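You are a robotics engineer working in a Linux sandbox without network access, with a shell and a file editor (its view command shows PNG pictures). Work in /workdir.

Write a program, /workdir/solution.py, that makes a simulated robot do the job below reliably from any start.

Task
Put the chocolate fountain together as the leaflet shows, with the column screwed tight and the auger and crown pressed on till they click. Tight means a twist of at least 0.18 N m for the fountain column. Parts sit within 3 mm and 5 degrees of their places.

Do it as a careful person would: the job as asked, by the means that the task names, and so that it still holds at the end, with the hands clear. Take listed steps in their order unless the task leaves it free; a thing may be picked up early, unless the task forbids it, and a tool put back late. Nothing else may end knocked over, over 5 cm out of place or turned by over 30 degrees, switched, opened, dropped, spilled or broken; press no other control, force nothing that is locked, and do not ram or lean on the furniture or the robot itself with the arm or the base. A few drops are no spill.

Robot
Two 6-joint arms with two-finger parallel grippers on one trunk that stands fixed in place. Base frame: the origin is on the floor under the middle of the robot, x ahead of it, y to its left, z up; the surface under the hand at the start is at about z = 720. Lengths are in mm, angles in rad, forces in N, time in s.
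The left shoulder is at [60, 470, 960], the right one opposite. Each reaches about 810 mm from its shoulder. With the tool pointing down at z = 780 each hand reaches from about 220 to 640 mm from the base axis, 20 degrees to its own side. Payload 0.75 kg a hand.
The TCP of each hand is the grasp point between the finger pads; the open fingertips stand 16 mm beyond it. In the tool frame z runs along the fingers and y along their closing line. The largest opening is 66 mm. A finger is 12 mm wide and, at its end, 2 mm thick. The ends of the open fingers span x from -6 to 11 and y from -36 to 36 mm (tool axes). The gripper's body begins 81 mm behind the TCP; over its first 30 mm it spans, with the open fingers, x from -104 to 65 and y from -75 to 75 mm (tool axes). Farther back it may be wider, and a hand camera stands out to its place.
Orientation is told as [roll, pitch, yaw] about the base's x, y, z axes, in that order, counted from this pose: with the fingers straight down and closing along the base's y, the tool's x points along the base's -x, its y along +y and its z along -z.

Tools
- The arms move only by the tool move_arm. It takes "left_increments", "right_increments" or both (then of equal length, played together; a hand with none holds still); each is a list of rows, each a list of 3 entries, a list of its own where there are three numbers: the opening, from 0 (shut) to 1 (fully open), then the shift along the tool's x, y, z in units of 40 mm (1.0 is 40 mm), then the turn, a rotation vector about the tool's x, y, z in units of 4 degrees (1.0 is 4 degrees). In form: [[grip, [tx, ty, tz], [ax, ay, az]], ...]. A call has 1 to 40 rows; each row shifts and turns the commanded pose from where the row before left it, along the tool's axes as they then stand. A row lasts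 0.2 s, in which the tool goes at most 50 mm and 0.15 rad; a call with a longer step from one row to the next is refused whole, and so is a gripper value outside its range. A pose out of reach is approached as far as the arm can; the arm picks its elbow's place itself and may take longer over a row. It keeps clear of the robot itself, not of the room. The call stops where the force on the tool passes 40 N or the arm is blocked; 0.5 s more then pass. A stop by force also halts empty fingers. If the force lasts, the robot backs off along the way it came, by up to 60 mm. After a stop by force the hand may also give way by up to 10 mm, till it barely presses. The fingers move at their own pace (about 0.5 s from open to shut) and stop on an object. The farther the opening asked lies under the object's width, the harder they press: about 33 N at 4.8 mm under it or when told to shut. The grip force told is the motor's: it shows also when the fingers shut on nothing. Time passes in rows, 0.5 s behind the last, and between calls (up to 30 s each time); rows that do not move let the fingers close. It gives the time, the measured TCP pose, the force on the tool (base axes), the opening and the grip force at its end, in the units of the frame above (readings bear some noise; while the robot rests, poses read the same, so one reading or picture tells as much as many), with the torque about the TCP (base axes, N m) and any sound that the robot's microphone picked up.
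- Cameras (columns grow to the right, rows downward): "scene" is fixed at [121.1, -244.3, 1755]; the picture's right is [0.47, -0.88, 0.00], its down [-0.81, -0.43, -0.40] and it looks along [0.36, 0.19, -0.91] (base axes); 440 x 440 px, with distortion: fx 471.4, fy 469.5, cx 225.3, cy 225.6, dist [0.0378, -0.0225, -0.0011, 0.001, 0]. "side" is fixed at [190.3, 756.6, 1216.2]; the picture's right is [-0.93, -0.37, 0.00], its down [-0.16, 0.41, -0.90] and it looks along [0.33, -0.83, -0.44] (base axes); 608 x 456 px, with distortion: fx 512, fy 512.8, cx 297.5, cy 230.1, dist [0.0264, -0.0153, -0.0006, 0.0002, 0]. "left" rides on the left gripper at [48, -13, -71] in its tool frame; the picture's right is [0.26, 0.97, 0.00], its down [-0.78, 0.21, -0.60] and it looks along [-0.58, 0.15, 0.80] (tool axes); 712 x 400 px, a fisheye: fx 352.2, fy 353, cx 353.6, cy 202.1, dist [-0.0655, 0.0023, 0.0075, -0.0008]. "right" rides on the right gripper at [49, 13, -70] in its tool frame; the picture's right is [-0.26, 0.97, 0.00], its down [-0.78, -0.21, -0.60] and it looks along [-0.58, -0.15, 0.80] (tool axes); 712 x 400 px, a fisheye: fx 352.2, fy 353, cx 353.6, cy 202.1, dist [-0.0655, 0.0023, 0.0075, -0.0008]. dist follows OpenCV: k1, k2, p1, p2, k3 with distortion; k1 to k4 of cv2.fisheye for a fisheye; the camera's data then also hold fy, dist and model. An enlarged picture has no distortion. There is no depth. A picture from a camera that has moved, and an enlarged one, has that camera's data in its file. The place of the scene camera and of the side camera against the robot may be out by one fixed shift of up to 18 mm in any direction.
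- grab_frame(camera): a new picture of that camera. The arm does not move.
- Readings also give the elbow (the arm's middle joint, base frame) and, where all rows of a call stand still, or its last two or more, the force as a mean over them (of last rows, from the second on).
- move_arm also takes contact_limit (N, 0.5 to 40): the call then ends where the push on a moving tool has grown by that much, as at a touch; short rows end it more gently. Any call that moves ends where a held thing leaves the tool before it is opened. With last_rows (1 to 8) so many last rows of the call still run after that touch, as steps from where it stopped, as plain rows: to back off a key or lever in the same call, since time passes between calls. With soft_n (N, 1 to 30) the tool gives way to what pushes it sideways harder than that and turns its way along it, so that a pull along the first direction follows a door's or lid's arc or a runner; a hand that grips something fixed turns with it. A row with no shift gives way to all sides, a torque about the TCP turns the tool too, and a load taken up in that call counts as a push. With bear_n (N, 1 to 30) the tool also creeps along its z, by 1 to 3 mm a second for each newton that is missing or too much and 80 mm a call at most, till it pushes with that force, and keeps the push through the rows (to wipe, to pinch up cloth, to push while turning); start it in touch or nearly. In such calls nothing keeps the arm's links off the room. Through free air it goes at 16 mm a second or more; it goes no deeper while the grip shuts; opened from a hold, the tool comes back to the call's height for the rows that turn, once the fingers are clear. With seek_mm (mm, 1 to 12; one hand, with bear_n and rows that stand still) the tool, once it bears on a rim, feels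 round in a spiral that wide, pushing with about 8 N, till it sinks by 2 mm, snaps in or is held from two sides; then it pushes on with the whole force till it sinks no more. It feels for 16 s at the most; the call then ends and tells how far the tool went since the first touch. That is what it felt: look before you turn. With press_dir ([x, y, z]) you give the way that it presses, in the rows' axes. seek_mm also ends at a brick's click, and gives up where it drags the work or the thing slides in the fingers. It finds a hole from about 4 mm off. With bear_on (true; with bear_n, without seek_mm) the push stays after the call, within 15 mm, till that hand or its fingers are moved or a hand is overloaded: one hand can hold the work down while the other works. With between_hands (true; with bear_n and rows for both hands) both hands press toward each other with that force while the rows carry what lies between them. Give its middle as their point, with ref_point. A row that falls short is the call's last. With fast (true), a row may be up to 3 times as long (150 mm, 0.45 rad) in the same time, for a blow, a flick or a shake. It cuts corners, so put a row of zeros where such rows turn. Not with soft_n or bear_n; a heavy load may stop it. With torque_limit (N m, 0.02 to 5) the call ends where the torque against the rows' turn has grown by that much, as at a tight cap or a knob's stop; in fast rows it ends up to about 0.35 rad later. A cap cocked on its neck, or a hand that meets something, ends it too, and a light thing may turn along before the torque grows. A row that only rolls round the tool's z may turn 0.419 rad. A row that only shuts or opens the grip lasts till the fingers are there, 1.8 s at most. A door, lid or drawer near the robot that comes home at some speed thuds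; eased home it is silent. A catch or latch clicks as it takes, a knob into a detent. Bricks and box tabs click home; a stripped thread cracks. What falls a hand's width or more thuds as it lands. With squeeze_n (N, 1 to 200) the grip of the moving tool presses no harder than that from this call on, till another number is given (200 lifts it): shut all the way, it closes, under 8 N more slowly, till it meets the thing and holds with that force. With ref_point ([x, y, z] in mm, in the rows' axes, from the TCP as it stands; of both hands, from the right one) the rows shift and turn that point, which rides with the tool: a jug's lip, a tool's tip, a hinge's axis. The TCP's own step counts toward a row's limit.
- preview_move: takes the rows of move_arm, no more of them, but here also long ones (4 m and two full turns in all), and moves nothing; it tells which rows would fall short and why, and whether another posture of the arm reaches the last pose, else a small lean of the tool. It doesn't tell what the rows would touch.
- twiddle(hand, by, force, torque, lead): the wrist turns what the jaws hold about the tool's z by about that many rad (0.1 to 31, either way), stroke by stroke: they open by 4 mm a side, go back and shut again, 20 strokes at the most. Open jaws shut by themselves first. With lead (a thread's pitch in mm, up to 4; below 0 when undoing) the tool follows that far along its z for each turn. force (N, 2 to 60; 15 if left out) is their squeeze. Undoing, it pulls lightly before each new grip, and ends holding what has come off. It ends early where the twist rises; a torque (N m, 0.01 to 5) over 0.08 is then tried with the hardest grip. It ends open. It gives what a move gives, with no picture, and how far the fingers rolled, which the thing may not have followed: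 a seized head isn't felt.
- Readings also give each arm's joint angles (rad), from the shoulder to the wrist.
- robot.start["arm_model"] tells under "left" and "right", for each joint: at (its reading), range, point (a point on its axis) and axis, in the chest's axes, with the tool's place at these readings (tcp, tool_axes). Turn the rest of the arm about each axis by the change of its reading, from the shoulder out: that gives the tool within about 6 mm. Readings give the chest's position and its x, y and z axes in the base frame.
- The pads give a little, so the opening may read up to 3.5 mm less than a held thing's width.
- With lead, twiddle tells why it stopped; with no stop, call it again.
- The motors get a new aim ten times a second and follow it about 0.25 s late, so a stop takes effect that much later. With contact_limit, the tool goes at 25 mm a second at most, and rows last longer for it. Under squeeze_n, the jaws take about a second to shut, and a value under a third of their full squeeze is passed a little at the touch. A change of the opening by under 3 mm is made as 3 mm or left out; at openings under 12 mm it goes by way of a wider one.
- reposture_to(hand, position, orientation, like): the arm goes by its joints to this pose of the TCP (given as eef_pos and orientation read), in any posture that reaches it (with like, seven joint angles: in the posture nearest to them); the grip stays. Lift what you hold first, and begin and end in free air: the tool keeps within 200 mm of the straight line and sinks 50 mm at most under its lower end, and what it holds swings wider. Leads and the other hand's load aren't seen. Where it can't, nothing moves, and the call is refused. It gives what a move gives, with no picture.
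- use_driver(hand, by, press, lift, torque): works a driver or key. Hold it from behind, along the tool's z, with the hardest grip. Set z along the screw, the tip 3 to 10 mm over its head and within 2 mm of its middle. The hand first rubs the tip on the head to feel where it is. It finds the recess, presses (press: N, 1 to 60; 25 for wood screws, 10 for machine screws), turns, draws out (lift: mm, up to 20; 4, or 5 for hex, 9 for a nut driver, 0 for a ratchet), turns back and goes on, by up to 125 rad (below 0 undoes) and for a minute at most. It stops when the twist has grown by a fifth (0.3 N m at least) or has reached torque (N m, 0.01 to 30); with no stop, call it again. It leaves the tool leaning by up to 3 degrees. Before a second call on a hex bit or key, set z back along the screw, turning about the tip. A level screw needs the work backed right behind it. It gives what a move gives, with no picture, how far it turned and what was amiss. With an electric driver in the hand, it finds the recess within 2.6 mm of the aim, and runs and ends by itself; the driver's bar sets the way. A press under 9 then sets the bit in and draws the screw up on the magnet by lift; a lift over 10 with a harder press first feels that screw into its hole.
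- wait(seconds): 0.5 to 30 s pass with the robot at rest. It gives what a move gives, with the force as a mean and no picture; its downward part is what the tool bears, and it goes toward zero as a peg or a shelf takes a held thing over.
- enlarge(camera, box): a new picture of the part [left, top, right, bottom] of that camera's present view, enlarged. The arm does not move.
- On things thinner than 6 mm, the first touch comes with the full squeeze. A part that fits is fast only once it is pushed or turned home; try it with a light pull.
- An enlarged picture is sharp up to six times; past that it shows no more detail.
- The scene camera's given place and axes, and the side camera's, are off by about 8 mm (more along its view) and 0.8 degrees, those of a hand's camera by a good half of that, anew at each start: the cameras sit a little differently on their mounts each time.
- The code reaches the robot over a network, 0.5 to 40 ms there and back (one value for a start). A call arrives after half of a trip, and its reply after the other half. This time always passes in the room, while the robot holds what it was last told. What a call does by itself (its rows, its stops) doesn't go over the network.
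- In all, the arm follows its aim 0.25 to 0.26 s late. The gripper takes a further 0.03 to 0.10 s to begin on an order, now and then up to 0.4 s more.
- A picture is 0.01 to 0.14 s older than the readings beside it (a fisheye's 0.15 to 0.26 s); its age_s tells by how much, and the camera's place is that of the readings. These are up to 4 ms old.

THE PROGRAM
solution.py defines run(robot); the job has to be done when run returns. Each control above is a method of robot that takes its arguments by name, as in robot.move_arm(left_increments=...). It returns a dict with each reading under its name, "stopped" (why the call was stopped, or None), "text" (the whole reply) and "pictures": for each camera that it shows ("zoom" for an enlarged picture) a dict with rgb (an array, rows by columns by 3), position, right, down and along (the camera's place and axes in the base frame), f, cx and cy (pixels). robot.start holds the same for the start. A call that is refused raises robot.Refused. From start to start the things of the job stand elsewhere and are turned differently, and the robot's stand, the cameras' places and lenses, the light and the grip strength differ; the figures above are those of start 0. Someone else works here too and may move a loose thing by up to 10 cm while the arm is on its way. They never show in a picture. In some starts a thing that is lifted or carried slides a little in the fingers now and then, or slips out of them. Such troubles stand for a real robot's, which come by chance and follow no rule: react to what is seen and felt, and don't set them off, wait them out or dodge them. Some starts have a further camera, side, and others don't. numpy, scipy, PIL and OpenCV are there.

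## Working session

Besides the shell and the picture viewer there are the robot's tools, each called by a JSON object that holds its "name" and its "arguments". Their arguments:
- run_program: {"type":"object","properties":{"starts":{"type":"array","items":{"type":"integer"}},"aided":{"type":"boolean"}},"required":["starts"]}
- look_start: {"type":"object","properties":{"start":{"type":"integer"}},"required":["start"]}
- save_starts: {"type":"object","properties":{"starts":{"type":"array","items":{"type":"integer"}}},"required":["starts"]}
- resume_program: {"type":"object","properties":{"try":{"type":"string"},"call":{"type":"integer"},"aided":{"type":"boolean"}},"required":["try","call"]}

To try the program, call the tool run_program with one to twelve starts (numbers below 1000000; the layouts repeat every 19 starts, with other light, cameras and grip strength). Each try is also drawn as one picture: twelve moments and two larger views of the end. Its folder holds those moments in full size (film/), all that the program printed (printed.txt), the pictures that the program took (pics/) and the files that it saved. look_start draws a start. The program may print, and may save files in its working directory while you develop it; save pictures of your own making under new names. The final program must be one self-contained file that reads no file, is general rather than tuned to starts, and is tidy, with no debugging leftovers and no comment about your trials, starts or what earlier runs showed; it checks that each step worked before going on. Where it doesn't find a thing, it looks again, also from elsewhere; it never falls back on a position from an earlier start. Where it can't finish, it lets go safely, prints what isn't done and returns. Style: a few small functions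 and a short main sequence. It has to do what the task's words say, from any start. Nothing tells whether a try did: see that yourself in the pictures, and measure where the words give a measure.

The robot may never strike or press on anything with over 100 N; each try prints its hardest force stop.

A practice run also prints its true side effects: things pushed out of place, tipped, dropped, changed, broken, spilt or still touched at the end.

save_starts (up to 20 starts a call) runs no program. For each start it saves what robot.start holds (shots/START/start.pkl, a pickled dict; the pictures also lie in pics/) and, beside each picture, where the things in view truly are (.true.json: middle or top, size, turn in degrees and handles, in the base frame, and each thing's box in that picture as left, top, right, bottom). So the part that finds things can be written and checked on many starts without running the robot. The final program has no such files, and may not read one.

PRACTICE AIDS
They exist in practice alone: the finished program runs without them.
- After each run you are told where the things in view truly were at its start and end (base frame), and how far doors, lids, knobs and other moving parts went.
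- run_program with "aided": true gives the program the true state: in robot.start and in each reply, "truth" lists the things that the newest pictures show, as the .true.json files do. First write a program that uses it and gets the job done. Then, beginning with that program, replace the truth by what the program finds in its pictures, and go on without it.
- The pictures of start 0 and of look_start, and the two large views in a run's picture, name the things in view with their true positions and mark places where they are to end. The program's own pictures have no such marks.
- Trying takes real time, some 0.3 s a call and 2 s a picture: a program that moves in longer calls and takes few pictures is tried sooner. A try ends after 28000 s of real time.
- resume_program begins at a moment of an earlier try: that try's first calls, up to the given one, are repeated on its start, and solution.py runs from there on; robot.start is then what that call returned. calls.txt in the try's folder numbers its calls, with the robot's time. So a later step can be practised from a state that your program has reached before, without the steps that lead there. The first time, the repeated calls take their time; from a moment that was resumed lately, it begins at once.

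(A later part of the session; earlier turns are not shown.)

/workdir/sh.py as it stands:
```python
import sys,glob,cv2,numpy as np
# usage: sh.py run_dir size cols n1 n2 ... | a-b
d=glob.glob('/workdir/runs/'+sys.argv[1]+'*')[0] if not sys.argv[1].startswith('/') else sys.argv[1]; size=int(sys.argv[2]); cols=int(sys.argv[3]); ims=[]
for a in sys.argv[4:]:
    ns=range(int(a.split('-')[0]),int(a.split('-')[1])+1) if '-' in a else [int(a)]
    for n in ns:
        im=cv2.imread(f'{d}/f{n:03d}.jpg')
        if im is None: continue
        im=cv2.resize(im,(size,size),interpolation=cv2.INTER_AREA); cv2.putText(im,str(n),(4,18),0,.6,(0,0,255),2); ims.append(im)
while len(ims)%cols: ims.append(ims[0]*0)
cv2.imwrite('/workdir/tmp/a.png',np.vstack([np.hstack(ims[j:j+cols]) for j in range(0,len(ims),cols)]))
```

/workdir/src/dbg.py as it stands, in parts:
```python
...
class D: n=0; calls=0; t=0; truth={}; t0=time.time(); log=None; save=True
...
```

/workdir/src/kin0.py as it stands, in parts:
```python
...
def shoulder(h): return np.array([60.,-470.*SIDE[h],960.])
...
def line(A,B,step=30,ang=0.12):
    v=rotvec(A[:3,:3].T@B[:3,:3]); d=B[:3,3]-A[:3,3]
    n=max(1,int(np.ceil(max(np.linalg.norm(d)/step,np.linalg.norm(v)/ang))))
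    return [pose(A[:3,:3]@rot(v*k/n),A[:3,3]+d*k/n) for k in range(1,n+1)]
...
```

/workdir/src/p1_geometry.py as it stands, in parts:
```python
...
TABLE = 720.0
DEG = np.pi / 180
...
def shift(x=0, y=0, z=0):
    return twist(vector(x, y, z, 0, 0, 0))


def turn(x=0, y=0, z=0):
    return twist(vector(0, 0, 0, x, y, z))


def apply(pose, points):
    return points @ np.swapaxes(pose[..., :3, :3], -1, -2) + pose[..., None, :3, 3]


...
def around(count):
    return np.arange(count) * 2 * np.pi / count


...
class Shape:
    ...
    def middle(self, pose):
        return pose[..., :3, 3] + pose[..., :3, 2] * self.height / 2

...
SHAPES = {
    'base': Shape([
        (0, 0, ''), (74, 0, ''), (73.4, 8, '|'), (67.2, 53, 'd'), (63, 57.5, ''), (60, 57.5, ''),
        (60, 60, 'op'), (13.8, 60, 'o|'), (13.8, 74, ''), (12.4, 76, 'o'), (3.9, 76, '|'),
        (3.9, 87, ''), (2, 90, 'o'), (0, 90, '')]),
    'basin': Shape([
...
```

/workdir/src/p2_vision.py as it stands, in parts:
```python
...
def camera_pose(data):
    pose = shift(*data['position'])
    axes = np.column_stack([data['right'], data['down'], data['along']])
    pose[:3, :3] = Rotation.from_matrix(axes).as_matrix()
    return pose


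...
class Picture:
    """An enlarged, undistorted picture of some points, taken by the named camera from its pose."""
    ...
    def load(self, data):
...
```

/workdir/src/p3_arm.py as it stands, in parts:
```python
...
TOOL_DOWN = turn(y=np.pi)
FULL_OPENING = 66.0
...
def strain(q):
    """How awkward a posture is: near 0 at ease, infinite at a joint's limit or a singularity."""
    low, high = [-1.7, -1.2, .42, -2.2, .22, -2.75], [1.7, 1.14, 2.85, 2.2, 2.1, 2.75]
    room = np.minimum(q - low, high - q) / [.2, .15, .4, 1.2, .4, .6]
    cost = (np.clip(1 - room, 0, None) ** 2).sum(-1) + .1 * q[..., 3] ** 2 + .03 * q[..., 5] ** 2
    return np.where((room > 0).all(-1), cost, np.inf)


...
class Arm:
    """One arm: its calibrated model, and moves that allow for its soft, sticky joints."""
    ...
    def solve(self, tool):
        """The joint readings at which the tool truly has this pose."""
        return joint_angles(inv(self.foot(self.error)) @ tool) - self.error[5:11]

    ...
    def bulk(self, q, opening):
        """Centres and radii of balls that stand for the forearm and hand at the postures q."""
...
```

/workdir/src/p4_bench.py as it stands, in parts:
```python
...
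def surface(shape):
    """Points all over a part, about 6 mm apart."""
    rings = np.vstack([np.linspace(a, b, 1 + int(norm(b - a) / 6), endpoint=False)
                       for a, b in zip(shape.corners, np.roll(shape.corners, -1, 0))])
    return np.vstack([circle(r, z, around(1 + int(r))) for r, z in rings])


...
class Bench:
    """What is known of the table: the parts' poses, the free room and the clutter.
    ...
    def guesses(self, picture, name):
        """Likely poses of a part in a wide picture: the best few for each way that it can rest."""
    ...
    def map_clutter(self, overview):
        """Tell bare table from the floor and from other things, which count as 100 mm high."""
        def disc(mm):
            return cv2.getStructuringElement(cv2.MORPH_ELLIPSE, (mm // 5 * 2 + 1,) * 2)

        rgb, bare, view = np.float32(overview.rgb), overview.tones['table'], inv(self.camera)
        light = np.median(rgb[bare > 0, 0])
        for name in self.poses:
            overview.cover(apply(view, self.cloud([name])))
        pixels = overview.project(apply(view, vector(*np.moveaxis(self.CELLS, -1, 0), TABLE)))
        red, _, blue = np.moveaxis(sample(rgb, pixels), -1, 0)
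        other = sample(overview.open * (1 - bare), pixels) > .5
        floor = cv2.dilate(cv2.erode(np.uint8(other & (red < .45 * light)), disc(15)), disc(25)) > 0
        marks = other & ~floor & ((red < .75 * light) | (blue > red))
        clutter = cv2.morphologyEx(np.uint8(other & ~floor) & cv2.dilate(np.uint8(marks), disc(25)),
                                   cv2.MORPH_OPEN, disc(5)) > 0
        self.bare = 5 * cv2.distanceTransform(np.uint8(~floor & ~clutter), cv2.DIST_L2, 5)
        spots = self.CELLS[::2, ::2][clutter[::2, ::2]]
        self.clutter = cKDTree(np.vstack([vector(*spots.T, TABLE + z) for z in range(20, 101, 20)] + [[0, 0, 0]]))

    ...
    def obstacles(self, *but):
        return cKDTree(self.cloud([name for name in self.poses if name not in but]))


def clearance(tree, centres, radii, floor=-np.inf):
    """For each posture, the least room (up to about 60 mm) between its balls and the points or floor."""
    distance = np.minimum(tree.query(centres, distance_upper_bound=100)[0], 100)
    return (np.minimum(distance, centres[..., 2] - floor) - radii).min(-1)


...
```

View /workdir/tmp/a.png

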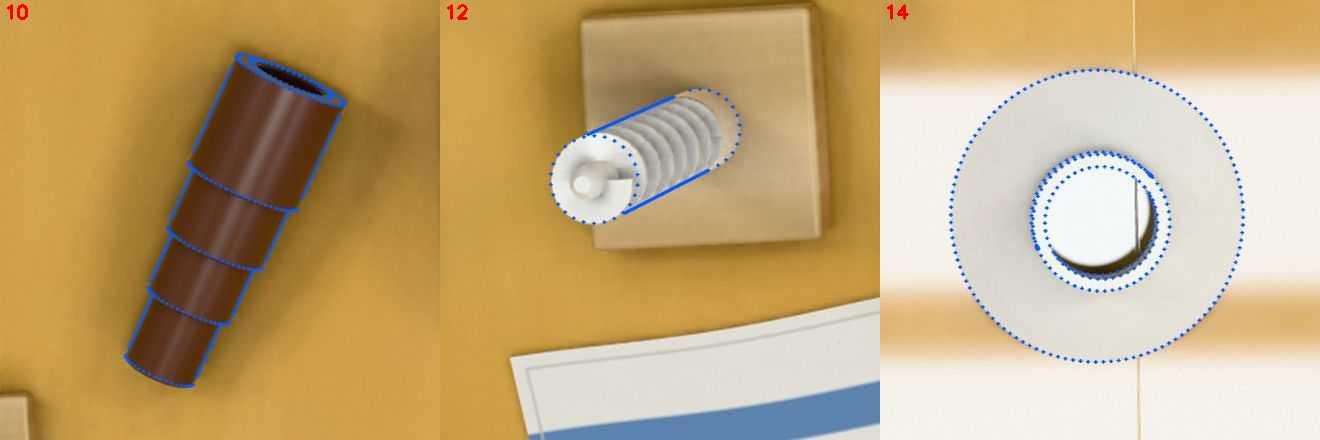

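{"name": "run_program", "arguments": {"starts": [19,21,22,23,24,25,26,28,33,34], "aided": true}}

```text
start 19: the program ran to its end; ended at 106 s after 49 calls; force stops 0; side effects: none; picture: runs/012_start19/film.png
truly, at the start (base frame, mm): fountain base middle [584.0, -121.0, 765.0], turned -145.0 degrees; fountain basin middle [406.0, -358.0, 738.0], turned -167.0 degrees; large fountain tier middle [365.0, -18.0, 735.0], turned 71.0 degrees; middle fountain tier middle [527.0, 70.0, 735.0], turned 89.0 degrees; small fountain tier middle [547.0, 238.0, 735.0], turned -99.0 degrees; fountain auger middle [569.0, -385.0, 790.0], turned 109.0 degrees; fountain column middle [381.0, -203.0, 742.0], turned -178.0 degrees; fountain crown middle [388.0, 295.0, 732.0], turned -71.0 degrees; drying peg middle [569.0, -385.0, 733.0], turned 109.0 degrees
truly, at the end (base frame, mm): fountain base middle [584.0, -121.0, 765.0], turned -145.0 degrees; fountain basin middle [406.0, -358.0, 738.0], turned -167.0 degrees; large fountain tier middle [365.0, -18.0, 735.0], turned 71.0 degrees; middle fountain tier middle [527.0, 70.0, 735.0], turned 89.0 degrees; small fountain tier middle [547.0, 238.0, 735.0], turned -99.0 degrees; fountain auger middle [569.0, -385.0, 790.0], turned 109.0 degrees; fountain column middle [381.0, -203.0, 742.0], turned -178.0 degrees; fountain crown middle [388.0, 295.0, 732.0], turned -71.0 degrees; tub lid middle [410.0, 726.0, 774.0], turned 124.0 degrees
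missing [] survey s 32 fits 8
107

start 21: the program ran to its end; ended at 98 s after 49 calls; force stops 0; side effects: none; picture: runs/012_start21/film.png
truly, at the start (base frame, mm): fountain base middle [368.0, 52.0, 765.0], turned 1.0 degrees; fountain basin middle [454.0, -361.0, 738.0], turned 96.0 degrees; large fountain tier middle [391.0, -176.0, 735.0], turned 124.0 degrees; middle fountain tier middle [584.0, 5.0, 735.0], turned 45.0 degrees; small fountain tier middle [585.0, 144.0, 735.0], turned 129.0 degrees; fountain auger middle [658.0, -440.0, 790.0], turned 97.0 degrees; fountain column middle [566.0, -197.0, 742.0], turned -149.0 degrees; fountain crown middle [389.0, 231.0, 732.0], turned 142.0 degrees; wide stock bag middle [396.0, 456.0, 760.0], turned 90.0 degrees
truly, at the end (base frame, mm): fountain base middle [368.0, 52.0, 765.0], turned 1.0 degrees; fountain basin middle [454.0, -361.0, 738.0], turned 96.0 degrees; large fountain tier middle [391.0, -176.0, 735.0], turned 124.0 degrees; middle fountain tier middle [584.0, 5.0, 735.0], turned 45.0 degrees; small fountain tier middle [585.0, 144.0, 735.0], turned 129.0 degrees; fountain auger middle [658.0, -440.0, 790.0], turned 97.0 degrees; fountain column middle [566.0, -197.0, 742.0], turned -149.0 degrees; fountain crown middle [389.0, 231.0, 732.0], turned 142.0 degrees; tub lid middle [331.0, 697.0, 774.0], turned 131.0 degrees; food tub middle [331.0, 697.0, 746.0], turned 131.0 degrees
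missing [] survey s 29 fits 8
101

start 22: the program ran to its end; ended at 106 s after 50 calls; force stops 0; side effects: none; picture: runs/012_start22/film.png
truly, at the start (base frame, mm): fountain base middle [507.0, 192.0, 765.0], turned -103.0 degrees; fountain basin middle [368.0, 3.0, 738.0], turned -125.0 degrees; large fountain tier middle [359.0, 280.0, 735.0], turned 172.0 degrees; middle fountain tier middle [580.0, 399.0, 735.0], turned -33.0 degrees; small fountain tier middle [640.0, 166.0, 735.0], turned 75.0 degrees; fountain auger middle [571.0, -144.0, 790.0], turned 96.0 degrees; fountain column middle [421.0, -176.0, 742.0], turned -110.0 degrees; fountain crown middle [463.0, 515.0, 732.0], turned 93.0 degrees; drying peg middle [571.0, -144.0, 733.0], turned 96.0 degrees
truly, at the end (base frame, mm): fountain base middle [507.0, 192.0, 765.0], turned -103.0 degrees; fountain basin middle [368.0, 3.0, 738.0], turned -125.0 degrees; large fountain tier middle [359.0, 280.0, 735.0], turned 172.0 degrees; middle fountain tier middle [580.0, 399.0, 735.0], turned -33.0 degrees; small fountain tier middle [640.0, 166.0, 735.0], turned 75.0 degrees; fountain auger middle [571.0, -144.0, 790.0], turned 96.0 degrees; fountain column middle [421.0, -176.0, 742.0], turned -110.0 degrees; fountain crown middle [463.0, 515.0, 732.0], turned 93.0 degrees
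missing [] survey s 20 fits 8
102

start 23: the program ran to its end; ended at 96 s after 49 calls; force stops 0; side effects: none; picture: runs/012_start23/film.png
truly, at the start (base frame, mm): fountain base middle [677.0, -141.0, 765.0], turned 43.0 degrees; fountain basin middle [525.0, -414.0, 738.0], turned -25.0 degrees; large fountain tier middle [405.0, -46.0, 735.0], turned -153.0 degrees; middle fountain tier middle [563.0, 29.0, 735.0], turned 90.0 degrees; small fountain tier middle [548.0, 188.0, 735.0], turned -2.0 degrees; fountain auger middle [741.0, -439.0, 790.0], turned 82.0 degrees; fountain column middle [499.0, -227.0, 742.0], turned 31.0 degrees; fountain crown middle [377.0, 134.0, 732.0], turned 132.0 degrees; wide stock bag middle [392.0, 410.0, 760.0], turned 95.0 degrees
truly, at the end (base frame, mm): fountain base middle [677.0, -141.0, 765.0], turned 43.0 degrees; fountain basin middle [525.0, -414.0, 738.0], turned -25.0 degrees; large fountain tier middle [405.0, -46.0, 735.0], turned -153.0 degrees; middle fountain tier middle [563.0, 29.0, 735.0], turned 90.0 degrees; small fountain tier middle [548.0, 188.0, 735.0], turned -2.0 degrees; fountain auger middle [741.0, -439.0, 790.0], turned 82.0 degrees; fountain column middle [499.0, -227.0, 742.0], turned 31.0 degrees; fountain crown middle [377.0, 134.0, 732.0], turned 132.0 degrees; tub lid middle [304.0, 643.0, 774.0], turned 137.0 degrees; food tub middle [304.0, 643.0, 746.0], turned 137.0 degrees
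missing [] survey s 20 fits 8
99

start 24: the program ran to its end; ended at 105 s after 50 calls; force stops 0; side effects: none; picture: runs/012_start24/film.png
truly, at the start (base frame, mm): fountain base middle [558.0, -98.0, 765.0], turned 25.0 degrees; fountain basin middle [362.0, -372.0, 738.0], turned 76.0 degrees; large fountain tier middle [348.0, -54.0, 735.0], turned -146.0 degrees; middle fountain tier middle [518.0, 159.0, 735.0], turned 86.0 degrees; small fountain tier middle [445.0, 278.0, 735.0], turned 15.0 degrees; fountain auger middle [654.0, -309.0, 790.0], turned 75.0 degrees; fountain column middle [611.0, -437.0, 742.0], turned 146.0 degrees; fountain crown middle [346.0, 130.0, 732.0], turned 27.0 degrees
truly, at the end (base frame, mm): fountain base middle [558.0, -98.0, 765.0], turned 25.0 degrees; fountain basin middle [362.0, -372.0, 738.0], turned 76.0 degrees; large fountain tier middle [348.0, -54.0, 735.0], turned -146.0 degrees; middle fountain tier middle [518.0, 159.0, 735.0], turned 86.0 degrees; small fountain tier middle [445.0, 278.0, 735.0], turned 15.0 degrees; fountain auger middle [654.0, -309.0, 790.0], turned 75.0 degrees; fountain column middle [611.0, -437.0, 742.0], turned 146.0 degrees; fountain crown middle [346.0, 130.0, 732.0], turned 27.0 degrees; tub lid middle [411.0, 722.0, 774.0], turned 124.0 degrees
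missing [] survey s 30 fits 8
101

start 25: the program ran to its end; ended at 97 s after 49 calls; force stops 0; side effects: none; picture: runs/012_start25/film.png
truly, at the start (base frame, mm): fountain base middle [587.0, -95.0, 765.0], turned -65.0 degrees; fountain basin middle [451.0, -341.0, 738.0], turned -179.0 degrees; large fountain tier middle [325.0, -7.0, 735.0], turned -25.0 degrees; middle fountain tier middle [622.0, 88.0, 735.0], turned 175.0 degrees; small fountain tier middle [472.0, 107.0, 735.0], turned 127.0 degrees; fountain auger middle [640.0, -444.0, 790.0], turned 124.0 degrees; fountain column middle [611.0, -297.0, 742.0], turned 63.0 degrees; fountain crown middle [341.0, 215.0, 732.0], turned 122.0 degrees; drying peg middle [640.0, -444.0, 733.0], turned 124.0 degrees
truly, at the end (base frame, mm): fountain base middle [587.0, -95.0, 765.0], turned -65.0 degrees; fountain basin middle [451.0, -341.0, 738.0], turned -179.0 degrees; large fountain tier middle [325.0, -7.0, 735.0], turned -25.0 degrees; middle fountain tier middle [622.0, 88.0, 735.0], turned 175.0 degrees; small fountain tier middle [472.0, 107.0, 735.0], turned 127.0 degrees; fountain auger middle [640.0, -444.0, 790.0], turned 124.0 degrees; fountain column middle [611.0, -297.0, 742.0], turned 63.0 degrees; fountain crown middle [341.0, 215.0, 732.0], turned 122.0 degrees; tub lid middle [309.0, 666.0, 774.0], turned 132.0 degrees; food tub middle [309.0, 666.0, 746.0], turned 132.0 degrees
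missing [] survey s 32 fits 8
99

start 26: the program ran to its end; ended at 104 s after 50 calls; force stops 0; side effects: none; picture: runs/012_start26/film.png
truly, at the start (base frame, mm): fountain base middle [552.0, -23.0, 765.0], turned -118.0 degrees; fountain basin middle [389.0, -312.0, 738.0], turned -107.0 degrees; large fountain tier middle [573.0, 201.0, 735.0], turned -86.0 degrees; middle fountain tier middle [406.0, 237.0, 735.0], turned -40.0 degrees; small fountain tier middle [345.0, -5.0, 735.0], turned -62.0 degrees; fountain auger middle [591.0, -315.0, 790.0], turned 81.0 degrees; fountain column middle [608.0, -221.0, 742.0], turned -12.0 degrees; fountain crown middle [361.0, 370.0, 732.0], turned 116.0 degrees; drying peg middle [591.0, -315.0, 733.0], turned 81.0 degrees
truly, at the end (base frame, mm): fountain base middle [552.0, -23.0, 765.0], turned -118.0 degrees; fountain basin middle [389.0, -312.0, 738.0], turned -107.0 degrees; large fountain tier middle [573.0, 201.0, 735.0], turned -86.0 degrees; middle fountain tier middle [406.0, 237.0, 735.0], turned -40.0 degrees; small fountain tier middle [345.0, -5.0, 735.0], turned -62.0 degrees; fountain auger middle [591.0, -315.0, 790.0], turned 81.0 degrees; fountain column middle [608.0, -221.0, 742.0], turned -12.0 degrees; fountain crown middle [361.0, 370.0, 732.0], turned 116.0 degrees; tub lid middle [320.0, 799.0, 774.0], turned 130.0 degrees; food tub middle [320.0, 799.0, 746.0], turned 130.0 degrees
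missing [] survey s 33 fits 9
107

start 28: the program ran to its end; ended at 97 s after 49 calls; force stops 0; side effects: none; picture: runs/012_start28/film.png
truly, at the start (base frame, mm): fountain base middle [611.0, 51.0, 765.0], turned 76.0 degrees; fountain basin middle [378.0, -180.0, 738.0], turned 165.0 degrees; large fountain tier middle [413.0, 159.0, 735.0], turned -171.0 degrees; middle fountain tier middle [627.0, 226.0, 735.0], turned 84.0 degrees; small fountain tier middle [582.0, 353.0, 735.0], turned -35.0 degrees; fountain auger middle [644.0, -169.0, 790.0], turned 131.0 degrees; fountain column middle [546.0, -191.0, 742.0], turned 45.0 degrees; fountain crown middle [403.0, 395.0, 732.0], turned 80.0 degrees
truly, at the end (base frame, mm): fountain base middle [611.0, 51.0, 765.0], turned 76.0 degrees; fountain basin middle [378.0, -180.0, 738.0], turned 165.0 degrees; large fountain tier middle [413.0, 159.0, 735.0], turned -171.0 degrees; middle fountain tier middle [627.0, 226.0, 735.0], turned 84.0 degrees; small fountain tier middle [582.0, 353.0, 735.0], turned -35.0 degrees; fountain auger middle [644.0, -169.0, 790.0], turned 131.0 degrees; fountain column middle [546.0, -191.0, 742.0], turned 45.0 degrees; fountain crown middle [403.0, 395.0, 732.0], turned 80.0 degrees; tub lid middle [373.0, 899.0, 774.0], turned 129.0 degrees
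missing [] survey s 20 fits 8
100

start 33: the program ran to its end; ended at 104 s after 50 calls; force stops 0; side effects: none; picture: runs/012_start33/film.png
truly, at the start (base frame, mm): fountain base middle [476.0, 88.0, 765.0], turned -105.0 degrees; fountain basin middle [407.0, -153.0, 738.0], turned 63.0 degrees; large fountain tier middle [405.0, 356.0, 735.0], turned 87.0 degrees; middle fountain tier middle [600.0, 503.0, 735.0], turned 1.0 degrees; small fountain tier middle [651.0, 168.0, 735.0], turned 155.0 degrees; fountain auger middle [566.0, -76.0, 790.0], turned 98.0 degrees; fountain column middle [649.0, -103.0, 742.0], turned 88.0 degrees; fountain crown middle [539.0, 285.0, 732.0], turned 35.0 degrees; drying peg middle [566.0, -76.0, 733.0], turned 98.0 degrees
truly, at the end (base frame, mm): fountain base middle [476.0, 88.0, 765.0], turned -105.0 degrees; fountain basin middle [407.0, -153.0, 738.0], turned 63.0 degrees; large fountain tier middle [405.0, 356.0, 735.0], turned 87.0 degrees; middle fountain tier middle [600.0, 503.0, 735.0], turned 1.0 degrees; small fountain tier middle [651.0, 168.0, 735.0], turned 155.0 degrees; fountain auger middle [566.0, -76.0, 790.0], turned 98.0 degrees; fountain column middle [649.0, -103.0, 742.0], turned 88.0 degrees; fountain crown middle [539.0, 285.0, 732.0], turned 35.0 degrees; wide stock bag middle [384.0, 740.0, 760.0], turned 88.0 degrees
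missing [] survey s 29 fits 9
102

start 34: the program ran to its end; ended at 101 s after 50 calls; force stops 0; side effects: none; picture: runs/012_start34/film.png
truly, at the start (base frame, mm): fountain base middle [548.0, 33.0, 765.0], turned 128.0 degrees; fountain basin middle [353.0, -174.0, 738.0], turned 77.0 degrees; large fountain tier middle [308.0, 52.0, 735.0], turned -19.0 degrees; middle fountain tier middle [374.0, 216.0, 735.0], turned 34.0 degrees; small fountain tier middle [604.0, 198.0, 735.0], turned -26.0 degrees; fountain auger middle [471.0, -274.0, 790.0], turned 88.0 degrees; fountain column middle [586.0, -241.0, 742.0], turned -104.0 degrees; fountain crown middle [513.0, 453.0, 732.0], turned -75.0 degrees; drying peg middle [471.0, -274.0, 733.0], turned 88.0 degrees
truly, at the end (base frame, mm): fountain base middle [548.0, 33.0, 765.0], turned 128.0 degrees; fountain basin middle [353.0, -174.0, 738.0], turned 77.0 degrees; large fountain tier middle [308.0, 52.0, 735.0], turned -19.0 degrees; middle fountain tier middle [374.0, 216.0, 735.0], turned 34.0 degrees; small fountain tier middle [604.0, 198.0, 735.0], turned -26.0 degrees; fountain auger middle [471.0, -274.0, 790.0], turned 88.0 degrees; fountain column middle [586.0, -241.0, 742.0], turned -104.0 degrees; fountain crown middle [513.0, 453.0, 732.0], turned -75.0 degrees
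missing [] survey s 20 fits 8
98
```

```bash
cd /workdir && for d in runs/012_*; do s=${d##*start}; cp $d/res.pkl data/res$s.pkl; echo $s $(grep -E "fit [0-9]+ (auger|column|crown) " $d/log.txt | awk '{print $5,$6}') '|' $(grep "base+" $d/log.txt | awk '{print substr($6,3)}'| sort | head -2) '|' $(grep -E "ERR (auger|column|basin)" $d/log.txt | cut -d' ' -f5-); done; for s in 20 36; do cp runs/011_start$s/res.pkl data/res$s.pkl; done; python3 -c "
import cv2,glob,numpy as np
ims=[cv2.resize(cv2.imread(f),None,fx=1.5,fy=1.5,interpolation=0) for f in sorted(glob.glob('runs/012_*/map.png'))][:9]
cv2.imwrite('tmp/a.png',np.vstack([np.hstack(ims[j:j+3]) for j in range(0,9,3)]))"
```

```text
19 crown m=0.97 column m=0.88 auger m=0.92 | 0.92 0.92 | [-6.42 20.88 -0.1 ] [-5.16 20.82 -0.07] [-6.89 19.24 0. ]
21 crown m=0.97 column m=0.85 auger m=0.90 | 0.93 0.94 | [-4.79 18.92 -0.1 ] [-3.25 18.19 -0.07] [-5.77 16.56 0. ]
22 crown m=0.96 column m=0.81 auger m=0.79 | 0.91 0.92 | [-4.77 4.46 -0.1 ] [-6.27 4.16 -0.07] [-5.66 2.9 0. ]
23 crown m=0.92 column m=0.87 auger m=0.88 | 0.93 0.93 | [-25.61 5.57 -0.1 ] [-24.23 6.5 -0.07] [-23.97 2.61 -0. ]
24 crown m=0.95 column m=0.84 auger m=0.86 | 0.91 0.94 | [ 2.4 3.82 -0.1 ] [ 1.36 -0.43 -0.07] [ 2.53 -0.59 0. ]
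25 crown m=0.98 column m=0.79 auger m=0.87 | 0.93 0.94 | [ 1.69 2.53 -0.1 ] [ 2.73 -0.33 -0.07] [ 0.6 -0.27 -0. ]
26 crown m=0.97 column m=0.76 auger m=0.85 | 0.94 0.96 | [-16.71 5.43 -0.1 ] [-17.45 5.81 -0.07] [-15.98 4.67 0. ]
28 crown m=0.97 column m=0.76 auger m=0.80 | 0.95 0.95 | [-7.4 9.14 -0.1 ] [-8.18 8.27 -0.07] [-7.09 7.53 0. ]
33 crown m=1.00 column m=0.85 auger m=0.16 auger m=0.84 | 0.93 0.93 | [21.58 4.15 -0.1 ] [21.08 5.37 -0.07] [21.78 5.21 0. ]
34 crown m=0.97 column m=0.86 auger m=0.89 | 0.93 0.94 | [20.29 15.12 -0.1 ] [20.64 17.39 -0.07] [20.56 15.67 0. ]
```

View /workdir/tmp/a.png

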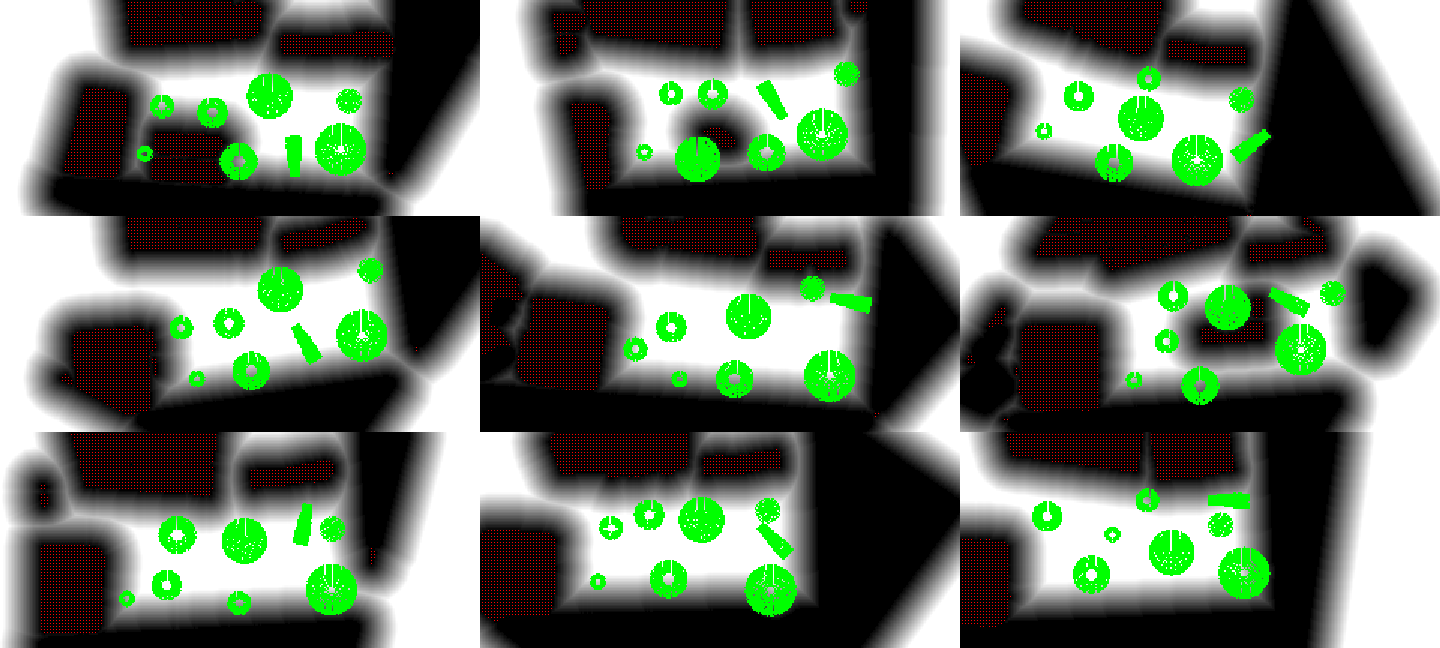

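```bash
cd /workdir && python3 - <<'EOF'
p='src/p4_bench.py'; s=open(p).read()
s=s.replace("(blue > red))","(blue > 1.15 * red))")
s=s.replace("np.uint8(~floor & ~clutter), cv2.DIST_L2","np.uint8(~floor & ~clutter & (red > 0)), cv2.DIST_L2")
open(p,'w').write(s)
EOF
cat > src/p5_plan.py <<'EOF'
# ---------------------------------------------------------------- grasps and plans

STAND_OFF, LIFT = 55.0, 30.0


def pinches(height, depth, width, tilts, radius=0, flare=0, cost=0):
    """Grasps as (tool pose in the part's frame, width, cost). The pads' point at that depth meets
    the part at that height and radius, with the tool tilted about its closing line."""
    return [(shift(0, radius, height) @ turn(x=-flare * DEG) @ turn(y=tilt * DEG) @ TOOL_DOWN @ shift(-3, 0, -depth),
             width, cost + ((abs(tilt) - tilts[0]) / 60) ** 2) for tilt in sorted({*tilts, *np.negative(tilts)})]


TILTS = (0, 15, 25, 35, 45, 52)
GRASPS = {
    'base': pinches(68.5, 10.5, 27.6, TILTS),
    'basin': pinches(24, 3, 3, TILTS, 76.7, 25.5) + pinches(24, 3, 3, TILTS, -76.7, -25.5),
    'auger': pinches(88, 0, 21, (0, 15, 30, 45, 60, 75)),
    'column': (pinches(118, 3, 30, (0, 20, 40)) + pinches(117, 4, 30, (60, 75, 90, 105), cost=.8)
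               + pinches(91, 5, 36, (50, 40, 60, 70, 80, 90), cost=.3) + pinches(64, 5, 42, (50, 40, 60), cost=.2)),
    'large tier': pinches(26, 11, 51, TILTS),
    'middle tier': pinches(26, 11, 45, TILTS),
    'small tier': pinches(26, 11, 39, TILTS),
    'crown': pinches(20, 7, 50.8, TILTS),
}


def gape(name):
    """How far the fingers open to take or leave this part."""
    return min(FULL_OPENING, max(width for _, width, _ in GRASPS[name]) + 22)


def holds(bench, arm, name, pose, rise=LIFT):
    """For each grasp, the least cost of taking the part from this pose or leaving it there,
    and the tool's pose for that. The part rises straight up, the open hand backs off along itself."""
    tools = (pose @ turn(z=around(36)))[:, None] @ np.array([grasp for grasp, _, _ in GRASPS[name]])
    q = arm.solve(np.stack([tools, tools @ shift(z=-STAND_OFF), shift(z=rise) @ tools]))
    cost = strain(q).max(0) + [cost / 2 for _, _, cost in GRASPS[name]]
    cost[np.ptp(q, axis=0).max(-1) > 1.2] = np.inf
    able = np.isfinite(cost)
    if able.any():
        centres, radii = arm.bulk(q[:2, able], gape(name))
        room = np.minimum(clearance(bench.obstacles(name), centres, radii, TABLE).min(0),
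                          clearance(cKDTree(apply(pose, surface(SHAPES[name]))), centres[0][:, radii > 16],
                                    radii[radii > 16]))
        cluttered = clearance(bench.clutter, centres, radii).min(0)
        cost[able] += (np.where(room > 2, np.clip(1 - room / 22, 0, 1) ** 2 * 2, np.inf)
                       + np.clip(.5 - cluttered / 25, 0, None) ** 2)
    best = cost.argmin(0), np.arange(cost.shape[1])
    return cost[best], tools[best]


def free_spots(bench, name, radius, step=4):
    """Spots on the bare table with room for something that wide, and how much room is to spare."""
    spots = bench.CELLS[::step, ::step].reshape(-1, 2)
    others = cKDTree(bench.obstacles(name).data[:, :2]).query(spots)[0]
    spare = np.minimum(others, bench.bare[::step, ::step].ravel() + 5) - radius
    return spots[spare > 0], spare[spare > 0]
EOF
cat > off.py <<'EOF'
# offline world from data/ovNN.pkl (coarse guesses)
for f in ('p1_geometry','p2_vision','p3_arm','p4_bench','p5_plan','dbg'): exec(open(f'/workdir/src/{f}.py').read())
D.save=False
class R: pass
def world(s):
    o=pickle.load(open(f'data/ov{s}.pkl','rb')); p=Picture.__new__(Picture); p.load(o['all']); p.camera=camera_pose(o['all']); p.view=inv(p.camera)
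    r=R(); r.start=pickle.load(open(f'shots/{s%19}/start.pkl','rb')); r.start['pictures']['scene']=o['lens']; b=Bench(r)
    fn=f'tmp/w{s}.pkl'
    if os.path.exists(fn): b.poses=pickle.load(open(fn,'rb'))
    else:
        off=SHAPES['basin'].middle(next(b.guesses(p,'basin')))[:2]-o['truth']['basin']['centre'][:2]
        for n,t in o['truth'].items(): b.poses[n]=shift(*(t['centre'][:2]+off),TABLE+14*(n=='auger'))
        b.poses['peg']=b.poses['auger']@shift(z=-14); b.poses['column']=next(b.guesses(p,'column'))
        pickle.dump(b.poses,open(fn,'wb'))
    b.map_clutter(p)
    return b,[Arm(r,'right'),Arm(r,'left')]
EOF
cat > t_spot.py <<'EOF'
exec(open('off.py').read())
for s in range(19,38):
    b,arms=world(s); sp,spare=free_spots(b,'base',74,2); sh=np.array([a.shoulder[:2,3] for a in arms])
    d=norm(sp[:,None]-sh,axis=2); here=b.poses['base'][:2,3]; out=[]
    for a in (0,1):
        ok=d[:,a]<545
        if ok.any(): k=np.flatnonzero(ok)[spare[ok].argmax()]; out.append((int(spare[k]),int(norm(sp[k]-here)),d[k].astype(int)))
        else: out.append(None)
    t0=time.time()
    print(s,norm(here-sh,axis=1).astype(int),out,' '.join('%s:%.1f/%.1f'%(n[:5],*[holds(b,a,n,b.poses[n])[0].min() for a in arms]) for n in GRASPS),round(time.time()-t0,1))
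EOF
python3 t_spot.py
```

```text
19 [636 774] [(23, 123, array([541, 840])), (33, 338, array([715, 438]))] base:0.1/inf basin:1.1/inf auger:0.0/inf colum:0.9/inf large:0.0/0.0 middl:inf/0.0 small:inf/0.0 crown:inf/0.4 0.3
20 [300 821] [(46, 40, array([341, 813])), (38, 472, array([716, 481]))] base:0.0/inf basin:1.1/inf auger:0.0/inf colum:1.0/inf large:0.0/0.1 middl:0.0/inf small:inf/0.1 crown:0.4/0.8 0.3
21 [619 505] [(6, 88, array([540, 574])), (59, 45, array([651, 524]))] base:0.0/0.0 basin:1.1/inf auger:0.0/inf colum:0.9/inf large:0.0/1.8 middl:inf/0.9 small:inf/0.0 crown:inf/0.4 0.3
22 [797 520] [None, (36, 40, array([757, 522]))] base:inf/0.0 basin:1.1/1.1 auger:0.0/inf colum:0.5/inf large:inf/0.0 middl:inf/0.0 small:inf/1.0 crown:inf/0.4 0.3
23 [681 849] [None, (10, 619, array([1092,  540]))] base:0.2/inf basin:1.1/inf auger:0.1/inf colum:1.0/inf large:0.0/0.0 middl:1.2/0.2 small:inf/0.0 crown:1.0/0.4 0.2
24 [628 752] [(72, 102, array([535, 790])), (10, 381, array([915, 540]))] base:0.1/inf basin:1.1/inf auger:0.0/inf colum:1.4/inf large:0.0/0.0 middl:inf/0.0 small:inf/0.0 crown:0.9/0.4 0.3
25 [650 771] [(51, 115, array([540, 732])), (38, 333, array([862, 541]))] base:0.1/inf basin:1.1/inf auger:0.0/inf colum:inf/inf large:0.0/0.0 middl:inf/0.5 small:inf/0.0 crown:inf/0.4 0.2
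26 [657 683] [(42, 134, array([523, 693])), (42, 401, array([1001,  537]))] base:0.1/0.2 basin:1.1/inf auger:0.0/inf colum:inf/inf large:inf/0.0 middl:inf/0.0 small:0.0/0.0 crown:inf/0.4 0.3
27 [441 712] [(71, 20, array([460, 715])), (6, 440, array([862, 541]))] base:0.0/0.8 basin:1.1/inf auger:0.0/inf colum:0.9/inf large:0.3/0.0 middl:0.4/inf small:inf/0.4 crown:inf/0.4 0.2
28 [754 684] [None, (16, 419, array([1028,  440]))] base:inf/0.2 basin:1.1/1.2 auger:0.1/inf colum:inf/inf large:inf/0.0 middl:inf/0.0 small:inf/0.0 crown:inf/0.4 0.2
29 [508 764] [(89, 36, array([540, 782])), (18, 431, array([766, 370]))] base:0.0/inf basin:1.1/inf auger:0.1/inf colum:inf/inf large:0.0/0.0 middl:inf/0.3 small:inf/0.0 crown:inf/0.4 0.2
30 [550 656] [(44, 53, array([541, 607])), (46, 383, array([839, 348]))] base:0.0/0.1 basin:1.1/inf auger:0.0/inf colum:0.9/inf large:0.3/0.0 middl:1.4/inf small:inf/0.1 crown:inf/0.4 0.3
31 [561 813] [(65, 63, array([504, 782])), (33, 312, array([693, 523]))] base:0.0/inf basin:1.1/inf auger:0.0/inf colum:inf/inf large:0.0/0.0 middl:inf/inf small:inf/0.0 crown:0.5/0.7 0.3
32 [580 712] [(84, 43, array([538, 704])), (21, 367, array([801, 391]))] base:0.0/0.8 basin:1.1/inf auger:0.0/inf colum:inf/inf large:0.5/0.0 middl:inf/0.1 small:inf/0.1 crown:inf/0.4 0.3
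33 [719 577] [None, (101, 46, array([712, 531]))] base:1.0/0.0 basin:1.1/1.2 auger:0.1/inf colum:inf/inf large:inf/0.0 middl:inf/0.0 small:inf/0.6 crown:inf/0.4 0.2
34 [726 662] [None, (37, 285, array([927, 490]))] base:1.2/0.2 basin:1.1/1.2 auger:0.0/inf colum:0.9/inf large:0.0/0.0 middl:inf/0.0 small:inf/0.1 crown:inf/0.4 0.3
35 [573 796] [(49, 90, array([509, 854])), (25, 408, array([791, 441]))] base:0.0/inf basin:1.1/inf auger:0.0/inf colum:2.9/inf large:0.1/0.0 middl:0.0/1.3 small:inf/0.3 crown:inf/0.4 0.3
36 [660 702] [(54, 182, array([480, 689])), (32, 382, array([976, 543]))] base:0.1/0.6 basin:1.1/inf auger:0.1/inf colum:inf/inf large:0.0/0.0 middl:inf/0.3 small:inf/0.0 crown:inf/0.4 0.3
37 [536 842] [(90, 62, array([474, 833])), None] base:0.0/inf basin:1.1/inf auger:0.0/inf colum:2.2/inf large:0.0/0.0 middl:0.6/1.5 small:inf/0.0 crown:0.9/0.4 0.3
```

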